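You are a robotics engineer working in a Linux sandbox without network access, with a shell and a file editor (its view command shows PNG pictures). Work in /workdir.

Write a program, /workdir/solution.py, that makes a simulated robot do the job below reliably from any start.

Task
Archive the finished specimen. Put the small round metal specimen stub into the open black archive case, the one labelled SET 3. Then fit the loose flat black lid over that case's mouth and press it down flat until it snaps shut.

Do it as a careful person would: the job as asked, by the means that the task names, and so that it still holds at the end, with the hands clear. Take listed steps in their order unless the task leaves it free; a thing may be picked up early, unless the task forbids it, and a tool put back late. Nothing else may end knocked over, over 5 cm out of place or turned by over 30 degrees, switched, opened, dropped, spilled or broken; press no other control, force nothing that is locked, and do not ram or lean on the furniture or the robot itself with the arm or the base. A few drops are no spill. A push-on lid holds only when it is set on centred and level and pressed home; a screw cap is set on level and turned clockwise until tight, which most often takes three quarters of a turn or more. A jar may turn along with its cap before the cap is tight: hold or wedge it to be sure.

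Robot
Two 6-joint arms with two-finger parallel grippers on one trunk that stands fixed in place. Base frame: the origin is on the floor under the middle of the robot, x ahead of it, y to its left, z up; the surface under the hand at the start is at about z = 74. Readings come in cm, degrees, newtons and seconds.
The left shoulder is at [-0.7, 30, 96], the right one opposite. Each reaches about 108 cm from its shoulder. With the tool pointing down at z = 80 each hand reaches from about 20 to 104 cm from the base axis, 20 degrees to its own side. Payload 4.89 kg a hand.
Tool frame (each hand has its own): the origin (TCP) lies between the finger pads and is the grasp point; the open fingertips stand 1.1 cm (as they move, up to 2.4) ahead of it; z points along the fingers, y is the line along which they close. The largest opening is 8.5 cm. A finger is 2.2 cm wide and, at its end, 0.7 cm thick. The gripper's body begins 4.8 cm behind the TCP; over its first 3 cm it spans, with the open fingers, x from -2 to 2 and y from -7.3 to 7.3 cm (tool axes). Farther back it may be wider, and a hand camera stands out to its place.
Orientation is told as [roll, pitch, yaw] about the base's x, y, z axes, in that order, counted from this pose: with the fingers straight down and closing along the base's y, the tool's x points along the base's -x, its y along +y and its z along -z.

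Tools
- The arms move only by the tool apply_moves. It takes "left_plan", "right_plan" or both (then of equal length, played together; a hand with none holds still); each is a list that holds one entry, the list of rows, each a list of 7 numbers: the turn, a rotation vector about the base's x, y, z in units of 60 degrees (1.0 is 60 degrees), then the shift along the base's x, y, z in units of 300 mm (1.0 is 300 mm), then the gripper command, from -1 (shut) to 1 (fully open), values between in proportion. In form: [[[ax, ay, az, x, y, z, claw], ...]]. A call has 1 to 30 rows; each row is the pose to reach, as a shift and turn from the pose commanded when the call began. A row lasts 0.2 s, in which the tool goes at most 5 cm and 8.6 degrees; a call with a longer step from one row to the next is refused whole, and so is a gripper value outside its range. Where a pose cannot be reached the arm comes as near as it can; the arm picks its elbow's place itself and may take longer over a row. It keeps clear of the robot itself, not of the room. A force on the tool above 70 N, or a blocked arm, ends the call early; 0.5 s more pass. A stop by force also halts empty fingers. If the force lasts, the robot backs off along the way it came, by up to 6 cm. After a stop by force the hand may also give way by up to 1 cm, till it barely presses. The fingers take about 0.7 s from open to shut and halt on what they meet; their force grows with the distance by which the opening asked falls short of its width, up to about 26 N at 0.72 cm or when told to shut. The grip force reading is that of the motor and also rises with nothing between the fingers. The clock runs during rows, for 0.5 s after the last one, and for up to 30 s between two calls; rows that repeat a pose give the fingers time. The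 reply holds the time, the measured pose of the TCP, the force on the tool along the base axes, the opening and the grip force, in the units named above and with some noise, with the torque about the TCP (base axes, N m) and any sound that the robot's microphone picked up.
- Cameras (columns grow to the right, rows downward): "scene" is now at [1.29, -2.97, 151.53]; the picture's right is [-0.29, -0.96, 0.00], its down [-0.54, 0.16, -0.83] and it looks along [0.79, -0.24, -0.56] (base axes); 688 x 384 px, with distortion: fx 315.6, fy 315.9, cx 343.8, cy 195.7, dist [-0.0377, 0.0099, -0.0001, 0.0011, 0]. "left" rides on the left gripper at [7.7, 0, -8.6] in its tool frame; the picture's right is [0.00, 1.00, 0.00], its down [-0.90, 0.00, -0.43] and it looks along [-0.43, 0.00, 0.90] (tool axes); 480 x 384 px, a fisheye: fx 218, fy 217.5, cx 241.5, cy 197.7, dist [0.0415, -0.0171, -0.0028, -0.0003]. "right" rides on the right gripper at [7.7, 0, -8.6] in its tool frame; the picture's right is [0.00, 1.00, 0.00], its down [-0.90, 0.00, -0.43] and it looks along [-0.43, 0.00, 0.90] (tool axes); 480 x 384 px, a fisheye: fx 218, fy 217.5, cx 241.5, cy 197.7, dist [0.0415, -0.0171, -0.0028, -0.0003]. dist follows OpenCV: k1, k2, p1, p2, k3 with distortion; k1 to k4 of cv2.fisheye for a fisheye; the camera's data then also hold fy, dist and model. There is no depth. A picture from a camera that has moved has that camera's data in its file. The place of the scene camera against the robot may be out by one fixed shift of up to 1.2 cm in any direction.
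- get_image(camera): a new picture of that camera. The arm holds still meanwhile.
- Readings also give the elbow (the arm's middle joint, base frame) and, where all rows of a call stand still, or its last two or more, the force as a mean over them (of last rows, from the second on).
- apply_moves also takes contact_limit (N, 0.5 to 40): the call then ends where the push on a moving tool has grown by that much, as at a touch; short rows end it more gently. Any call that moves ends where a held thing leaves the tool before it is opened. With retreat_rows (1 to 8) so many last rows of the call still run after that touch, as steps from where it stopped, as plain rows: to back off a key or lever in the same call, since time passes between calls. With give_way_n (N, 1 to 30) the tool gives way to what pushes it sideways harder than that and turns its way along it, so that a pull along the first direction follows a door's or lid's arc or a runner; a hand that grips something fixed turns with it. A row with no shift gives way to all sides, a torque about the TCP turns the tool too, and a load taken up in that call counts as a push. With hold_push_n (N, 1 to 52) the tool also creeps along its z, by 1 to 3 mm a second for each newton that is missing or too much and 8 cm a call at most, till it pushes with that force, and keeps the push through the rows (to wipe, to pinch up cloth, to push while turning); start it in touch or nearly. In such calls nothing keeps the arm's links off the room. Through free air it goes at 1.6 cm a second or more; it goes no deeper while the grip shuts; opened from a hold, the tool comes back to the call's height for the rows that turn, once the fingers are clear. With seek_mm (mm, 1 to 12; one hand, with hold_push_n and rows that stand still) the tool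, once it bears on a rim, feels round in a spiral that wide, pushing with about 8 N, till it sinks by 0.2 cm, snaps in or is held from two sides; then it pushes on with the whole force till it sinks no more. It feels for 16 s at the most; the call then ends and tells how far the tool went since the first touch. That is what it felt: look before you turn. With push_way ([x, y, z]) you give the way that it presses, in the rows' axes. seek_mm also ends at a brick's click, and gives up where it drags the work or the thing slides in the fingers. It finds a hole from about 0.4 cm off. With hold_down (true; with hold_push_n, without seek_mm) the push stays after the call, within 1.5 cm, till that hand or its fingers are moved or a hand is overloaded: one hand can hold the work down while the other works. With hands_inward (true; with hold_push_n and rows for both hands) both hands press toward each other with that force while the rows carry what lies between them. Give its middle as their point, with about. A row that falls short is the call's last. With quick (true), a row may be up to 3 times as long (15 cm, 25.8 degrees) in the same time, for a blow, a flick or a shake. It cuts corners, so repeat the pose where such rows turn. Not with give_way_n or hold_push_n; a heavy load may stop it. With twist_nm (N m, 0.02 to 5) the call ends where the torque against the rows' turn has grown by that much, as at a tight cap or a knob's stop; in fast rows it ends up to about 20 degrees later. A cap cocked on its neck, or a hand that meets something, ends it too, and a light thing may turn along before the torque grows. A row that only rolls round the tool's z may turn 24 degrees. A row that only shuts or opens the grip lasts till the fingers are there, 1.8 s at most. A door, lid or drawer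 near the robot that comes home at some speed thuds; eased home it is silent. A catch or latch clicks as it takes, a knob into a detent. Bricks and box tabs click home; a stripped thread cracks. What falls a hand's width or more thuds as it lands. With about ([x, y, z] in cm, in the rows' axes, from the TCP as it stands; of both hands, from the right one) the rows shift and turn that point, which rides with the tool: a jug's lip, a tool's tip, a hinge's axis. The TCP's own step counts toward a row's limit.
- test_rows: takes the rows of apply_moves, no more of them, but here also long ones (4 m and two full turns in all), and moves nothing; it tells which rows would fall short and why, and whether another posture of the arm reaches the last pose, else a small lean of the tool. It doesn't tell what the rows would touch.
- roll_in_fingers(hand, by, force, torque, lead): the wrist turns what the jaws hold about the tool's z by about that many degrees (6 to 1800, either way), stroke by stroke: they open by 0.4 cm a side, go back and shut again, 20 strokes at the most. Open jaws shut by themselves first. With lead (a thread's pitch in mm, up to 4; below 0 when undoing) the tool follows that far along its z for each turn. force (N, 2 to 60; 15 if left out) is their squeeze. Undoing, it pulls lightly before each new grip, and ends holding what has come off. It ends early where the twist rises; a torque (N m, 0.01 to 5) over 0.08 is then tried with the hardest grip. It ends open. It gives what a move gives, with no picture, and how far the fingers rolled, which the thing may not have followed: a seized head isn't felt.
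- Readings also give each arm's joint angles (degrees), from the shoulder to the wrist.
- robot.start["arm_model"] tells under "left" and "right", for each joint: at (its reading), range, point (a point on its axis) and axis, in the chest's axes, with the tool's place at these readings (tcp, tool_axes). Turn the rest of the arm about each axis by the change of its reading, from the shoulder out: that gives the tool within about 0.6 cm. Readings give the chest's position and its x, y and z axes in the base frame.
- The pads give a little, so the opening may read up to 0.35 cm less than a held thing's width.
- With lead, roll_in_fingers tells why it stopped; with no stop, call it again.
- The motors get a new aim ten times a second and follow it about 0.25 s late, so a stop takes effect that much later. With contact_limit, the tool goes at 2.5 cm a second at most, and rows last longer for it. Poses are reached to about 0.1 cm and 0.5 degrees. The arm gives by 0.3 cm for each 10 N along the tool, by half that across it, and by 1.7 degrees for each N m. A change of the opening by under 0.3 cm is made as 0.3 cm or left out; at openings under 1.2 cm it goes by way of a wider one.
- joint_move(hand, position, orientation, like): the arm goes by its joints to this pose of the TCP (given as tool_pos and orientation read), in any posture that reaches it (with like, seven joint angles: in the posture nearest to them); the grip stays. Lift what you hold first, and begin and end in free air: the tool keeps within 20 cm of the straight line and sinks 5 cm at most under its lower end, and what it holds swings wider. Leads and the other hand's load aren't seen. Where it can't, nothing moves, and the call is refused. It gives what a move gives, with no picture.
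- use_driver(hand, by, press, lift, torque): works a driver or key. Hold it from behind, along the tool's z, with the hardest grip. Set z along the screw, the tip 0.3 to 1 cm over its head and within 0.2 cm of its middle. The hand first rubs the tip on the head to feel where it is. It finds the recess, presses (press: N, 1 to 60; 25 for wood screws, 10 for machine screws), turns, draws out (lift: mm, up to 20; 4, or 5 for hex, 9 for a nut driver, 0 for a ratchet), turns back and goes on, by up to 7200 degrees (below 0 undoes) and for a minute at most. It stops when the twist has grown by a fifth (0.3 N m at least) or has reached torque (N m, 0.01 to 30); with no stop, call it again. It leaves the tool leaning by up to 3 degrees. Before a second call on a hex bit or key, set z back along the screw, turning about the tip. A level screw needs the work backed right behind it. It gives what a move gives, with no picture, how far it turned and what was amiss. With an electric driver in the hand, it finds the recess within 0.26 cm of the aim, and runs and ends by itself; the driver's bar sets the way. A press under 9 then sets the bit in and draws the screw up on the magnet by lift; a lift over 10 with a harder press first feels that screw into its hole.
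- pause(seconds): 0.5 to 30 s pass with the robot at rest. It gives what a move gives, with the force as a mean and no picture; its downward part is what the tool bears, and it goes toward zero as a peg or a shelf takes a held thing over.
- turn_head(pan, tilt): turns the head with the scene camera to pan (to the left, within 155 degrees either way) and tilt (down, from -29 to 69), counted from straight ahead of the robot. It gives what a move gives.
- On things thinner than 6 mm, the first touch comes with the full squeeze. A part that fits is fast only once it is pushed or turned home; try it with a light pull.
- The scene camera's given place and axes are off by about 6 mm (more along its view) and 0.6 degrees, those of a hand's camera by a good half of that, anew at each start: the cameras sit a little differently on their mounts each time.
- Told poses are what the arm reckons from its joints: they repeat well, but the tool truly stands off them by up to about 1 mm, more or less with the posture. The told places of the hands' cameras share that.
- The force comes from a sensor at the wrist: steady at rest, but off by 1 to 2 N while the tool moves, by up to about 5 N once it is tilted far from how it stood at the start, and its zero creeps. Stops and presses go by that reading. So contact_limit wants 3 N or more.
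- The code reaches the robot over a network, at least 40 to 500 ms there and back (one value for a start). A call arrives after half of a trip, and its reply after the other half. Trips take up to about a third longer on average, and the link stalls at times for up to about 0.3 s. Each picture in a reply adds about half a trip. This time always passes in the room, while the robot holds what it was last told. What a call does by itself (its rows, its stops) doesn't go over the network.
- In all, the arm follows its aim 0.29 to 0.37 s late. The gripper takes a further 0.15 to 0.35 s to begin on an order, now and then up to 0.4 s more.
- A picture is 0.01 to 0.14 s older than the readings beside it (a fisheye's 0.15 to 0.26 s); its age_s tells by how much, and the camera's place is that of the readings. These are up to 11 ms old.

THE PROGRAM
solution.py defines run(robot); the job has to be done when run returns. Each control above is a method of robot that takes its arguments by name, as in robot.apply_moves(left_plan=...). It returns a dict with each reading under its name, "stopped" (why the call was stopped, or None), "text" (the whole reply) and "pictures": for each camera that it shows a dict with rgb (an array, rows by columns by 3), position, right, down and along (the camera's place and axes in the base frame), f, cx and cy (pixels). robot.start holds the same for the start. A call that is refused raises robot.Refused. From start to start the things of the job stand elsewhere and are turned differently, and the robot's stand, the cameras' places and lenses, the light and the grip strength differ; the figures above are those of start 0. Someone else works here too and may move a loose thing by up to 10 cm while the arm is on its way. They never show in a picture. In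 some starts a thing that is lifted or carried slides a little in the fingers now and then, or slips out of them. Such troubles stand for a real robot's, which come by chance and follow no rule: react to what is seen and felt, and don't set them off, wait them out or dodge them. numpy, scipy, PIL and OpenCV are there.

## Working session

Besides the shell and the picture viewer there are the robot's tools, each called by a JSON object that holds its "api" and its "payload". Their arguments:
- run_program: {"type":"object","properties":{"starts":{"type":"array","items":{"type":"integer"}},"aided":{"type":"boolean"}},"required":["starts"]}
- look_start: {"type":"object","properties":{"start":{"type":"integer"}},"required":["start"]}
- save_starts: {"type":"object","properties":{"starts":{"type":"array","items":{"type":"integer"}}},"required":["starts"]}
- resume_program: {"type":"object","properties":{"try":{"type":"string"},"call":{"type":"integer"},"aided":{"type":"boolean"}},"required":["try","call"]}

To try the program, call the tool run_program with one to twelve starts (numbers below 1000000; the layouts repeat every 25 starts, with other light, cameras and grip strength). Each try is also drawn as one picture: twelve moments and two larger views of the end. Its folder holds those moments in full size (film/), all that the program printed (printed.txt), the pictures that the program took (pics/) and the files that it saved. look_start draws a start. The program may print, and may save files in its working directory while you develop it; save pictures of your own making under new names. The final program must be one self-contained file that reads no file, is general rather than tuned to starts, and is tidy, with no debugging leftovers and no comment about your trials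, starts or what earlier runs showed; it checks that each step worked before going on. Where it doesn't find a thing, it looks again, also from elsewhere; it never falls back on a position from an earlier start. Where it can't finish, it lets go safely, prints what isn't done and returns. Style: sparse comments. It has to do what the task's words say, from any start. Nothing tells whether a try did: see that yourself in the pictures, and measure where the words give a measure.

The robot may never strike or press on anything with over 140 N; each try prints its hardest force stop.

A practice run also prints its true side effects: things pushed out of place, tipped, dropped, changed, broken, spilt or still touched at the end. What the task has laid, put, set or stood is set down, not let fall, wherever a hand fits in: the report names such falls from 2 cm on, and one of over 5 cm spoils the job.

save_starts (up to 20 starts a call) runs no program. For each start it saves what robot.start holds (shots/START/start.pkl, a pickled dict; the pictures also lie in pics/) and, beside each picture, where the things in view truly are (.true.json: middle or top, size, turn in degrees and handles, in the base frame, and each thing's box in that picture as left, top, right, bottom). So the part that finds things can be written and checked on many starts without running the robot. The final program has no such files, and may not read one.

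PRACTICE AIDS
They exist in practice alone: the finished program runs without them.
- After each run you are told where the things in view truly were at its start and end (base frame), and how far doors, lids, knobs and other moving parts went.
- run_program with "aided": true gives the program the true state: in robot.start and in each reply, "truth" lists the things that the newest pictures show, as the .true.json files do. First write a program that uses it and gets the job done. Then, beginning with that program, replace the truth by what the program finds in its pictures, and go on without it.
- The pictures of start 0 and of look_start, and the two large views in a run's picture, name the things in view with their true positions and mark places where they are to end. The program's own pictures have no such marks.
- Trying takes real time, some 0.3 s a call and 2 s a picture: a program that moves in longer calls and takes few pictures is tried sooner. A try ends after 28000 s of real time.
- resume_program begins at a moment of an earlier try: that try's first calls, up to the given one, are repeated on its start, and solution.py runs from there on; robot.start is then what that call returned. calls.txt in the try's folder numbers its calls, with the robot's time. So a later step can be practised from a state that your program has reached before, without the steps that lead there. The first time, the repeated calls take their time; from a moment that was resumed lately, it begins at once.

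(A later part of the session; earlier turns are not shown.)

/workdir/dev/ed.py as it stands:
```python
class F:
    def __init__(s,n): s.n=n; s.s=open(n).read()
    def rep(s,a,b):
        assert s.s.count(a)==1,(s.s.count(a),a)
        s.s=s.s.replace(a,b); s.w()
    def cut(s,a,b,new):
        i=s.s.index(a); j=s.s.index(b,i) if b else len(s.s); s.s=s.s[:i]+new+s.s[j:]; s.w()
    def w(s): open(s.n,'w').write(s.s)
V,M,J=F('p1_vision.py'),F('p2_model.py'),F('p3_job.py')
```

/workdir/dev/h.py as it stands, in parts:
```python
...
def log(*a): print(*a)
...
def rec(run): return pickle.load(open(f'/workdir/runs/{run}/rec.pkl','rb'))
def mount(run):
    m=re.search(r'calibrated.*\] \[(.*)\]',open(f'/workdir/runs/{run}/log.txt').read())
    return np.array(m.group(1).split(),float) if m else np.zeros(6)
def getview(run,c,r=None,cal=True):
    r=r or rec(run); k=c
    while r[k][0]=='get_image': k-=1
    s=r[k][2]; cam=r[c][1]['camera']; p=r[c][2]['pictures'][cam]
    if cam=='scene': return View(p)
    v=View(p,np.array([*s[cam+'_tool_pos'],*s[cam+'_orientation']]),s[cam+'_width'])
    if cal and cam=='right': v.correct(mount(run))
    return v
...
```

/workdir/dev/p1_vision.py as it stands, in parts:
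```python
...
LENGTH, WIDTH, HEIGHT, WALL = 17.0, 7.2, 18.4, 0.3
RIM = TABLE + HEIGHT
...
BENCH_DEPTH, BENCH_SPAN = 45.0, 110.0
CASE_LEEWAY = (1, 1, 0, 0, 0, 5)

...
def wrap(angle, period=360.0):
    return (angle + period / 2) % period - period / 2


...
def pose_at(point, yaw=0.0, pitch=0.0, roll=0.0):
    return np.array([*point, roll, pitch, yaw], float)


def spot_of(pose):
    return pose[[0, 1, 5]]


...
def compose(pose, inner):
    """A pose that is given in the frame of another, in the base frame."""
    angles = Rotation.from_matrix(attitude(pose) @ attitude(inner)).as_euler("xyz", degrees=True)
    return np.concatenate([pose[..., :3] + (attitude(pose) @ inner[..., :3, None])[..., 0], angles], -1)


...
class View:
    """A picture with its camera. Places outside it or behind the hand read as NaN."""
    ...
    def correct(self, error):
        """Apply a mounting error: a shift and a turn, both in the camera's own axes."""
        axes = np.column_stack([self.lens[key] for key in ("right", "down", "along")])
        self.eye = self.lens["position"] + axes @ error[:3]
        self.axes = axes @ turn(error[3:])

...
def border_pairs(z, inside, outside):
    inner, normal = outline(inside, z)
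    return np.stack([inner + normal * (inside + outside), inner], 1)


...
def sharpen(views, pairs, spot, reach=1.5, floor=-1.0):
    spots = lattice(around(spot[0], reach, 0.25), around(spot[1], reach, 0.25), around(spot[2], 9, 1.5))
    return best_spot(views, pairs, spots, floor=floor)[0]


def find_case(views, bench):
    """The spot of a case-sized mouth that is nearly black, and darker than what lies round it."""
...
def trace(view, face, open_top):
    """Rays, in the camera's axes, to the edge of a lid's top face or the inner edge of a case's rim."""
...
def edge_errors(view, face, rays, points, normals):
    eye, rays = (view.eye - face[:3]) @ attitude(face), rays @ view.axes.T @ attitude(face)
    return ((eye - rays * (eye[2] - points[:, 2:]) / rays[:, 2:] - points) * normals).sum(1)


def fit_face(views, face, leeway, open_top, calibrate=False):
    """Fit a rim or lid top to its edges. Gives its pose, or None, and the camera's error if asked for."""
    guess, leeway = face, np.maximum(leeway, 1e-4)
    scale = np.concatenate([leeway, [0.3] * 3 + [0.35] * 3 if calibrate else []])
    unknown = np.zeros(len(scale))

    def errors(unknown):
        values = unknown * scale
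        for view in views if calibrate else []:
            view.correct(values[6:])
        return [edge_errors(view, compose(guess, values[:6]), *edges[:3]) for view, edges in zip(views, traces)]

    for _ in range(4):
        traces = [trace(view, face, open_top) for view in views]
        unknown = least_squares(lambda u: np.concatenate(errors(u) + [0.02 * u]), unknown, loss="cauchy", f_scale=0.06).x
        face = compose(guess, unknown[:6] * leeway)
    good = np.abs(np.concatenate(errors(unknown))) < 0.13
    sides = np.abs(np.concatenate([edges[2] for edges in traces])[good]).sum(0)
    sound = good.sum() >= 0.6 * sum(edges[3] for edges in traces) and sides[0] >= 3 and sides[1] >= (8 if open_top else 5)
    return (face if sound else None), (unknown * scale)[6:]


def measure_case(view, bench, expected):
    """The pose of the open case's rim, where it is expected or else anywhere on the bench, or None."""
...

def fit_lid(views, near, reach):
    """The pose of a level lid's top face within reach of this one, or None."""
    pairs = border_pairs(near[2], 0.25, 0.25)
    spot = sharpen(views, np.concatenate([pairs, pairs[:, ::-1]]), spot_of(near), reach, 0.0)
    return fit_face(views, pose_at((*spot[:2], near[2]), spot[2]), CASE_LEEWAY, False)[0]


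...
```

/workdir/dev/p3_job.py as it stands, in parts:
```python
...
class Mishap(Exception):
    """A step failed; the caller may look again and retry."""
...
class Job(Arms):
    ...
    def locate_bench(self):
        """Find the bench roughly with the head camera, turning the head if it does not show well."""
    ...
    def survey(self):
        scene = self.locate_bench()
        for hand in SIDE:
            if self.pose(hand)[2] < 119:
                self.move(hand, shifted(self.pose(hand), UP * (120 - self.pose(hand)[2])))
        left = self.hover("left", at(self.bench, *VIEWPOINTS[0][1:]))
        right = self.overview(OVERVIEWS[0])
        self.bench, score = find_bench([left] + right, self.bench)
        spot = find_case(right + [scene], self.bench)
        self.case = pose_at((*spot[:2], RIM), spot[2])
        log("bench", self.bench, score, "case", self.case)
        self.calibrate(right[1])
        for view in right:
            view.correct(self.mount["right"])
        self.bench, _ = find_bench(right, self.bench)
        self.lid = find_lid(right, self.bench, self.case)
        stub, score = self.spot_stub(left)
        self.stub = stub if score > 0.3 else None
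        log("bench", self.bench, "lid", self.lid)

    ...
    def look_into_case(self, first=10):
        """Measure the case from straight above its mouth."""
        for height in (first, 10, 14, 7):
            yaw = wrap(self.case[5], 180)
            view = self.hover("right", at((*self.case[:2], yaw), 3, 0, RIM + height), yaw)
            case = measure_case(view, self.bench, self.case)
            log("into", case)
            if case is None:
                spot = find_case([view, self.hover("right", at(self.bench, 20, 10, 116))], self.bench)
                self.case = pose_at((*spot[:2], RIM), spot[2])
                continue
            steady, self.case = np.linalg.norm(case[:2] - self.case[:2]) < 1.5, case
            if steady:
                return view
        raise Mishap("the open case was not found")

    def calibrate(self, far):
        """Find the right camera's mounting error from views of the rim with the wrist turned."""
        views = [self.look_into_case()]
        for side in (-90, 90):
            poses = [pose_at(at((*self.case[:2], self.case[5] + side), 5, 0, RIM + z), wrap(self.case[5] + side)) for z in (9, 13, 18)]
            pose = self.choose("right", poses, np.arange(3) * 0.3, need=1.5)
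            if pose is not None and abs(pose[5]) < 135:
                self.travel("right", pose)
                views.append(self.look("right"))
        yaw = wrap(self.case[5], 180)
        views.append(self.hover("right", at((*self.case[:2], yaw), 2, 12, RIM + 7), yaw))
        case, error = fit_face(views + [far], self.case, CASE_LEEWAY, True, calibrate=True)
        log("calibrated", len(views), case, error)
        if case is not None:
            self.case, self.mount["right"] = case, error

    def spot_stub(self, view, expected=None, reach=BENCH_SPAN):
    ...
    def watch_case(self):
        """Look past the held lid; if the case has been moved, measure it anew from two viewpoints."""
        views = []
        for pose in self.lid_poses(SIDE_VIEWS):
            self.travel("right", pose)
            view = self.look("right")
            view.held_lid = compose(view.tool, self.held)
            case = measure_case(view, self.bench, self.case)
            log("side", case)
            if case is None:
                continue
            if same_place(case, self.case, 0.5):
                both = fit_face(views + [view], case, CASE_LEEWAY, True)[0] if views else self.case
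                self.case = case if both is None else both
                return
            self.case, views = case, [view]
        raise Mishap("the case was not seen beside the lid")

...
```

View /workdir/pics/o.png

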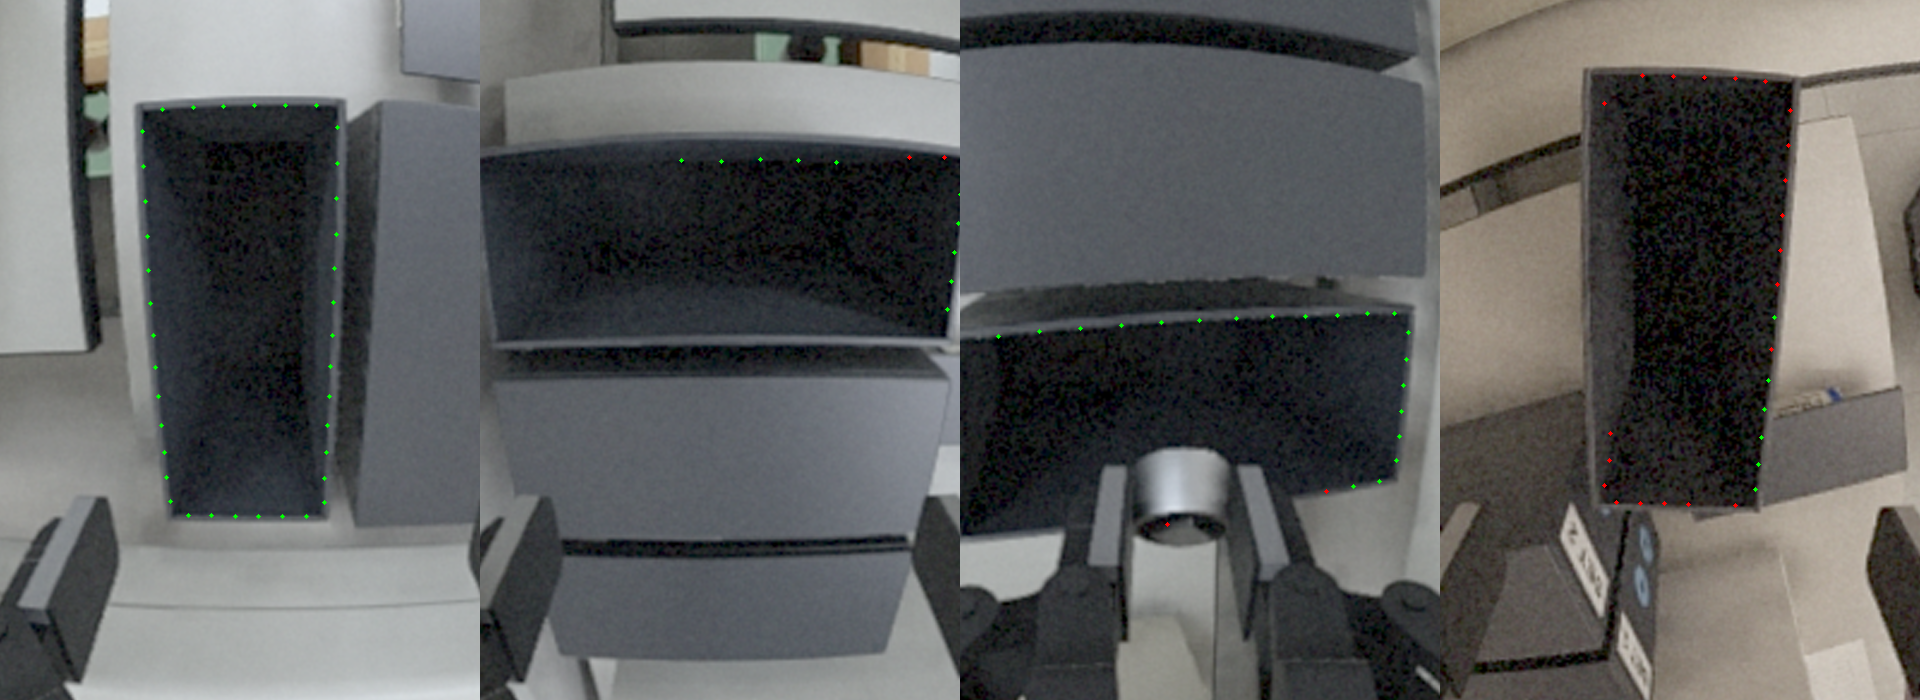

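```bash
cd /workdir/dev; cat > t52.py <<'E'
# collect calibration view sets and case checks
exec(open('h.py').read())
Ls=pickle.load(open('layouts.pkl','rb')); D=[]
for d in sorted(glob.glob('/workdir/runs/03[1468]_start*')+glob.glob('/workdir/runs/04[089]_start*')+glob.glob('/workdir/runs/05[01]_start*')):
    run=d.split('/')[-1]
    try: L=open(d+'/log.txt').read().split('\n'); r=rec(run)
    except Exception: continue
    n=int(run.split('start')[1]); bench,case,_=Ls[n%25]
    imgs=[]; item=dict(run=run,bench=bench,true=case,into=[],check=[],side=[]); far=None; exp=None; cal=False
    for l in L:
        m=re.match(r'\s+#(\d+) image right',l)
        if m: imgs.append(int(m[1]))
        if l.startswith('bench') and 'case' in l and not cal:
            exp=np.array(re.findall(r'\[(.*?)\]',l)[1].split(),float); far=imgs[-1]; first=len(imgs)
        if l.startswith('into'):
            if not cal: item['into'].append((getview(run,imgs[-1],r,False),exp)); first=len(imgs)-1
            else: item['check'].append(getview(run,imgs[-1],r,False))
            if 'None' not in l: exp=np.array(re.findall(r'\[(.*?)\]',l)[0].split(),float)
        if l.startswith('calibrated') and not cal:
            cal=True; item['cal']=[getview(run,i,r,False) for i in imgs[first:]+[far]]; item['exp']=exp; item['log']=l
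        if l.startswith('case check'): item['check'].append(getview(run,imgs[-1],r,False))
    if cal:
        item['check']=item['check'][:4]
        D.append(item)
for it in D:
    for k in ('cal','check'): it[k]=[(v.lens,v.tool,v.width) for v in it[k]]
    it['into']=[((v.lens,v.tool,v.width),e) for v,e in it['into']]
pickle.dump(D,open('calset.pkl','wb')); print(len(D))
E
python3 t52.py; cat > t53.py <<'E'
exec(open('h.py').read())
from multiprocessing import Pool
D=pickle.load(open('calset.pkl','rb'))
def err(c,t): return None if c is None else np.array([*(c-t)[:2],wrap(c[5]-t[5],180)])
def one(it):
    into=[err(measure_case(View(*v),it['bench'],e),it['true']) for v,e in it['into']]
    views=[View(*v) for v in it['cal']]
    if 'calibration' in globals(): case,mnt=calibration(views,it['exp'])
    else: case,mnt=fit_face(views,it['exp'],CASE_LEEWAY,True,calibrate=True)
    if case is None: return it['run'],into,None,mnt,[]
    chk=[]
    for v in it['check']:
        v=View(*v); v.correct(mnt); chk.append(err(measure_case(v,it['bench'],case),case))
    return it['run'],into,err(case,it['true']),mnt,chk
if __name__=='__main__':
    R=Pool(4).map(one,D); E=[]; C=[]
    for run,into,e,mnt,chk in R:
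        bad=e is None or np.linalg.norm(e[:2])>0.22 or any(x is None or np.linalg.norm(x[:2])>1.1 for x in into) or any(x is None or np.linalg.norm(x[:2])>0.25 for x in chk)
        if e is not None: E.append(e)
        C+=[np.linalg.norm(x[:2]) for x in chk if x is not None]
        if bad: print(run,'into',*[None if x is None else round(np.linalg.norm(x[:2]),2) for x in into],'cal',e,mnt,'chk',*[None if x is None else round(np.linalg.norm(x[:2]),2) for x in chk])
    print(len(R),'rms',np.sqrt((np.array(E)**2).mean(0)),'chk',len(C),np.percentile(C,[50,90,99]))
E
nproc; time python3 t53.py
```

```text
68
2
048_start130 into None 0.28 cal [ 0.04  0.03 -0.18] [-0.22 -0.08  0.54 -0.21  0.01 -0.19] chk 0.03 0.02 0.02
049_start134 into 0.59 None 0.51 cal [-0.1   0.   -0.31] [ 0.32 -0.15 -0.87 -0.05  0.34  0.18] chk 0.04 0.07 0.06
051_start147 into 0.54 cal [-0.24  0.36 -0.13] [-0.25 -0.15  0.09 -0.29  0.3   0.08] chk 0.75 0.04 0.47 0.04
051_start148 into None None None None None None None None None None 0.25 cal [-0.02  0.07 -0.24] [-0.09 -0.05  0.78  0.06  0.05  0.02] chk 0.01 0.11 0.1
68 rms [0.06 0.07 0.28] chk 209 [0.04 0.08 0.21]
real	0m23.479s
user	0m42.765s
sys	0m0.704s
```

```bash
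cd /workdir/dev; cp p1_vision.py p1_051.txt; cp p3_job.py p3_051.txt; cat > e36.py <<'E'
from ed import *
V.cut("def fit_face(", "def fit_lid(", '''def fit_face(views, face, open_top, leeway=LEVEL_LEEWAY, apparent=None):
    """Fit a rim or lid top to its edges. Gives its pose, or None, and the camera's mounting error.

    That error is fitted only if the face's apparent pose in each view is given.
    """
    guess, leeway = face, np.maximum(leeway, 1e-4)
    scale = np.concatenate([leeway, [0.3] * 3 + [0.35] * 3 if apparent else []])
    unknown, faces = np.zeros(len(scale)), apparent or [face] * len(views)

    def errors(unknown):
        values = unknown * scale
        for view in views if apparent else []:
            view.correct(values[6:])
        return [edge_errors(view, compose(guess, values[:6]), *edges[:3]) for view, edges in zip(views, traces)]

    for spread in (0.2, 0.06, 0.06, 0.06):
        traces = [trace(view, face, open_top) for view, face in zip(views, faces)]
        unknown = least_squares(lambda u: np.concatenate(errors(u) + [0.02 * u]), unknown, loss="cauchy", f_scale=spread).x
        faces = [compose(guess, unknown[:6] * leeway)] * len(views)
    good = np.abs(np.concatenate(errors(unknown))) < 0.13
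    sides = np.abs(np.concatenate([edges[2] for edges in traces])[good]).sum(0)
    sound = good.sum() >= 0.6 * sum(edges[3] for edges in traces) and sides[0] >= 3 and sides[1] >= (8 if open_top else 5)
    return (faces[0] if sound else None), (unknown * scale)[6:]


def rim_near(view, spot):
    spot = sharpen([view], border_pairs(RIM, WALL + 0.2, -WALL / 2), spot)
    return pose_at((*spot[:2], RIM), spot[2])


def measure_case(view, bench, expected, leeway=LEVEL_LEEWAY):
    """The pose of the open case's rim, where it is expected or else anywhere on the bench, or None."""
    for search in (lambda: spot_of(expected), lambda: find_case([view], bench)):
        case, _ = fit_face([view], rim_near(view, search()), True, leeway)
        if case is not None:
            return pose_at((*case[:2], RIM), case[5])
    return None


def calibration(views, case):
    """The case's pose, or None, and the camera's mounting error that make all these views of the rim agree."""
    return fit_face(views, case, True, apparent=[rim_near(view, spot_of(case)) for view in views])


''')
V.rep("CASE_LEEWAY = (1, 1, 0, 0, 0, 5)","LEVEL_LEEWAY, LOOSE_LEEWAY = (1, 1, 0, 0, 0, 5), (1, 1, 0.5, 0, 0, 5)")
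V.rep("pose_at((*spot[:2], near[2]), spot[2]), CASE_LEEWAY, False)[0]","pose_at((*spot[:2], near[2]), spot[2]), False)[0]")
J.rep('''        case, error = fit_face(views + [far], self.case, CASE_LEEWAY, True, calibrate=True)
        log("calibrated", len(views), case, error)
        if case is not None:
            self.case, self.mount["right"] = case, error
''','''        case, error = calibration(views + [far], self.case)
        log("calibrated", len(views), case, error)
        if case is None:
            raise Mishap("the views of the case do not agree")
        self.case, self.mount["right"] = case, error
''')
J.rep("fit_face(views + [view], case, CASE_LEEWAY, True)[0]","fit_face(views + [view], case, True)[0]")
J.rep('''            case = measure_case(view, self.bench, self.case)
            log("into", case)''','''            case = measure_case(view, self.bench, self.case, LEVEL_LEEWAY if self.mount["right"].any() else LOOSE_LEEWAY)
            log("into", case)''')
J.rep('''        scene = self.locate_bench()
''','''        scene, self.mount["right"] = self.locate_bench(), np.zeros(6)
''')
E
python3 e36.py; sed -i "s/it\['bench'\],e),it/it['bench'],e,LOOSE_LEEWAY),it/" t53.py; python3 t53.py
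```

```text
68 rms [0.05 0.05 0.25] chk 209 [0.04 0.08 0.18]
```

```bash
cd /workdir/runs; R="04[089]_start1*/log.txt 038_start1*/log.txt 051_start*/log.txt"; echo rough; grep -h "^rough" $R | awk '{print $NF}' | sort -n | head -6 | tr '\n' ' '; echo; echo findlid; grep -h "^find lid" $R | awk '{print $NF}' | sort -n | head -8 | tr '\n' ' '; echo; echo "side None: $(grep -c '^side None' $R | grep -v ':0' | tr '\n' ' ')"; echo "lid None: $(grep -c '^lid None' $R | grep -v ':0' | tr '\n' ' ')"; echo first stub; for f in $R; do grep -m1 "^spot stub" $f | awk '{print $NF}'; done | sort -n | head -10 | tr '\n' ' '; echo; for s in 144 155; do grep -n "LOST\|thud\|w3\.[56]" 051_start$s/log.txt | tail -3 | cut -c1-150; grep "^grip" -B3 051_start$s/log.txt | grep "#" | head -2 | cut -c1-60; done; cd ../dev; cat > ../solution.py <<'E'
def run(robot):
    for cam in ("right", "scene", "left"):
        r = robot.get_image(camera=cam)
        print(cam, [(x["name"], x["centre"]) for x in r["truth"] if "stub" in x["name"]])
E
grep -n "^into" -B2 ../runs/051_start144/log.txt | grep image | tail -4;  grep -n "^into" -B2 ../runs/051_start155/log.txt | grep image | tail -4
```

```text
rough
0.54 0.55 0.56 0.56 0.57 0.57 
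findlid
0.58 0.58 0.6 0.61 0.61 0.62 0.62 0.62 
side None: 048_start122/log.txt:1 
lid None: 040_start110/log.txt:6 
first stub
0.44 0.5 0.54 0.58 0.71 0.73 0.73 0.74 0.76 0.78 
74:   #58 t151.1  r [56.78, -28.43, 85.05] [-0.1, 0.3, -77.2] w3.6 g0.0 F[0.4, 0.3, 0.5]   
75:   #59 t153.6  r [56.75, -28.46, 99.37] [-0.1, -0.1, -76.7] w3.6 g0.1 F[-0.2, 0.4, -0.5]   
76:   #60 t158.9  r [59.7, -27.81, 102.42] [-0.1, -0.2, 13.1] w3.6 g0.0 F[-0.1, 0.5, 0.1]   
   #92 t247.8  r [56.38, -11.06, 85.08] [0.0, 0.1, -0.1] w8.
   #93 image right
96:LOST stub [18.03  5.94 80.44]
114:   #85 t201.6  r [79.36, -23.37, 99.2] [12.0, -8.5, -95.5] w0.0 g20.9 F[0.2, -0.5, -0.3]  stopped in row 18 (right hand): the held thing left the 
116:LOST stub [30.53  3.71 97.24]
   #120 t294.1  r [60.47, -4.9, 85.14] [-0.1, 0.0, 0.0] w8.5
   #121 image right
78-   #62 image right
81-   #64 image right
84-   #66 image right
118-   #90 image right
120-   #89 image right
123-   #91 image right
126-   #93 image right
161-   #118 image right
```

{"api": "resume_program", "payload": {"try": "051_start144", "call": 61, "aided": true}}

```text
start 144: the program ran to its end; ended at 163 s after 3 calls; force stops 0; side effects: none; picture: runs/052_start144/film.png
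truly, at the start (base frame, cm): specimen stub middle [89.3, 14.5, 74.9], turned -69.0 degrees; slide archive case middle [56.8, -28.5, 83.2], turned 103.0 degrees; sputter coater lid middle [67.8, -64.5, 115.4], turned to -0.0 degrees (shut 0.0, open 88.0); sputter coater power switch middle [49.3, -55.0, 88.5], turned to -0.0 degrees (shut 0.0, open 36.0); ring binder middle [74.0, -0.5, 88.5], turned -90.0 degrees
truly, at the end (base frame, cm): specimen stub middle [60.7, -25.8, 75.2], turned 119.0 degrees; slide archive case middle [56.8, -28.5, 83.2], turned 103.0 degrees; slide archive case lid middle [80.0, -19.2, 92.7], turned -90.0 degrees; slide archive case lid middle [59.0, -15.0, 77.8], turned -90.0 degrees; slide archive case lid middle [80.0, -11.0, 92.7], turned -90.0 degrees; filament box middle [59.0, -15.0, 75.7], turned 0.0 degrees; slide archive case middle [80.0, -19.2, 83.2], turned -90.0 degrees; sputter coater power switch middle [49.3, -55.0, 88.5], turned to -0.0 degrees (shut 0.0, open 36.0); slide archive case middle [80.0, -11.0, 83.2], turned -90.0 degrees; ring binder middle [74.0, -0.5, 88.5], turned -90.0 degrees; sputter coater lid middle [67.8, -64.5, 115.4], turned to -0.0 degrees (shut 0.0, open 88.0); sputter coater pump button middle [41.8, -58.0, 80.7], slid to -0.0 (shut 0.0, open 0.3); printed sheet middle [64.0, 27.0, 74.0], its own corners [[54.7, 12.0, 74.1], [76.2, 14.3, 74.0], [73.3, 42.0, 74.0], [51.8, 39.7, 74.0]], 100% lying open; sputter coater timer knob middle [49.7, -67.0, 88.0], turned to 0.0 degrees (shut 0.0, open 180.0)
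truly, parts that move: sputter coater lid turns from 0 (shut) to 88 (open) degrees: -0 at the start, -0 to -0 on the way, -0 at the end; sputter coater power switch turns from 0 (shut) to 36 (open) degrees: -0 at the start, -0 to -0 on the way, -0 at the end; sputter coater pump button slides from 0 (shut) to 3 (open) mm: -0 at the start, -0 to -0 on the way, -0 at the end; sputter coater timer knob turns from 0 (shut) to 180 (open) degrees: 0 at the start, 0 to 0 on the way, 0 at the end; sputter coater coat button slides from 0 (shut) to 3 (open) mm: -0 at the start, -0 to -0 on the way, -0 at the end; plastic tower top drawer slides from 0 (shut) to 260 (open) mm: 0 at the start, 0 to 0 on the way, 0 at the end
right [('specimen stub', [60.7, -25.8, 75.2])]
scene [('specimen stub', [60.7, -25.8, 75.2])]
left [('specimen stub', [60.7, -25.8, 75.2])]
```

{"api": "resume_program", "payload": {"try": "051_start155", "call": 88, "aided": true}}

```text
start 155: the program ran to its end; ended at 213 s after 3 calls; force stops 0; side effects: none; picture: runs/053_start155/film.png
truly, at the start (base frame, cm): specimen stub middle [67.7, 17.4, 74.9], turned -62.0 degrees; slide archive case middle [82.4, -24.1, 83.2], turned 84.0 degrees; sputter coater lid middle [67.8, -54.5, 115.4], turned to -0.0 degrees (shut 0.0, open 88.0); sputter coater power switch middle [49.3, -45.0, 88.5], turned to -0.0 degrees (shut 0.0, open 36.0); sputter coater timer knob middle [49.7, -57.0, 88.0], turned to 0.0 degrees (shut 0.0, open 180.0); ring binder middle [74.0, 9.5, 88.5], turned -90.0 degrees; slide archive case lid middle [80.0, -1.0, 92.7], turned -90.0 degrees; sputter coater pump button middle [41.8, -48.0, 80.7], slid to -0.0 (shut 0.0, open 0.3); slide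 archive case lid middle [80.0, -9.2, 92.7], turned -90.0 degrees; slide archive case lid middle [59.0, -5.0, 77.8], turned -90.0 degrees; sputter coater coat button middle [41.8, -59.0, 80.7], slid to -0.0 (shut 0.0, open 0.3); filament box middle [59.0, -5.0, 75.7], turned 0.0 degrees; slide archive case middle [80.0, -1.0, 83.2], turned -90.0 degrees
truly, at the end (base frame, cm): specimen stub middle [77.4, -22.7, 75.2], turned -91.0 degrees; slide archive case middle [82.4, -24.1, 83.2], turned 84.0 degrees; slide archive case lid middle [80.0, -9.2, 92.7], turned -90.0 degrees; slide archive case lid middle [80.0, -1.0, 92.7], turned -90.0 degrees; slide archive case middle [80.0, -9.2, 83.2], turned -90.0 degrees; slide archive case middle [80.0, -1.0, 83.2], turned -90.0 degrees; sputter coater lid middle [67.8, -54.5, 115.4], turned to -0.0 degrees (shut 0.0, open 88.0); ring binder middle [74.0, 9.5, 88.5], turned -90.0 degrees; printed sheet middle [64.0, 37.0, 74.0], its own corners [[54.7, 22.0, 74.1], [76.2, 24.3, 74.0], [73.3, 52.0, 74.0], [51.8, 49.7, 74.0]], 100% lying open; slide archive case lid middle [59.0, -5.0, 77.8], turned -90.0 degrees; filament box middle [59.0, -5.0, 75.7], turned 0.0 degrees
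truly, parts that move: sputter coater lid turns from 0 (shut) to 88 (open) degrees: -0 at the start, -0 to -0 on the way, -0 at the end; sputter coater power switch turns from 0 (shut) to 36 (open) degrees: -0 at the start, -0 to -0 on the way, -0 at the end; sputter coater timer knob turns from 0 (shut) to 180 (open) degrees: 0 at the start, 0 to 0 on the way, 0 at the end; sputter coater pump button slides from 0 (shut) to 3 (open) mm: -0 at the start, -0 to -0 on the way, -0 at the end; sputter coater coat button slides from 0 (shut) to 3 (open) mm: -0 at the start, -0 to -0 on the way, -0 at the end; plastic tower top drawer slides from 0 (shut) to 260 (open) mm: 0 at the start, 0 to 0 on the way, 0 at the end
right [('specimen stub', [77.4, -22.7, 75.2])]
scene [('specimen stub', [77.4, -22.7, 75.2])]
left [('specimen stub', [77.4, -22.7, 75.2])]
```

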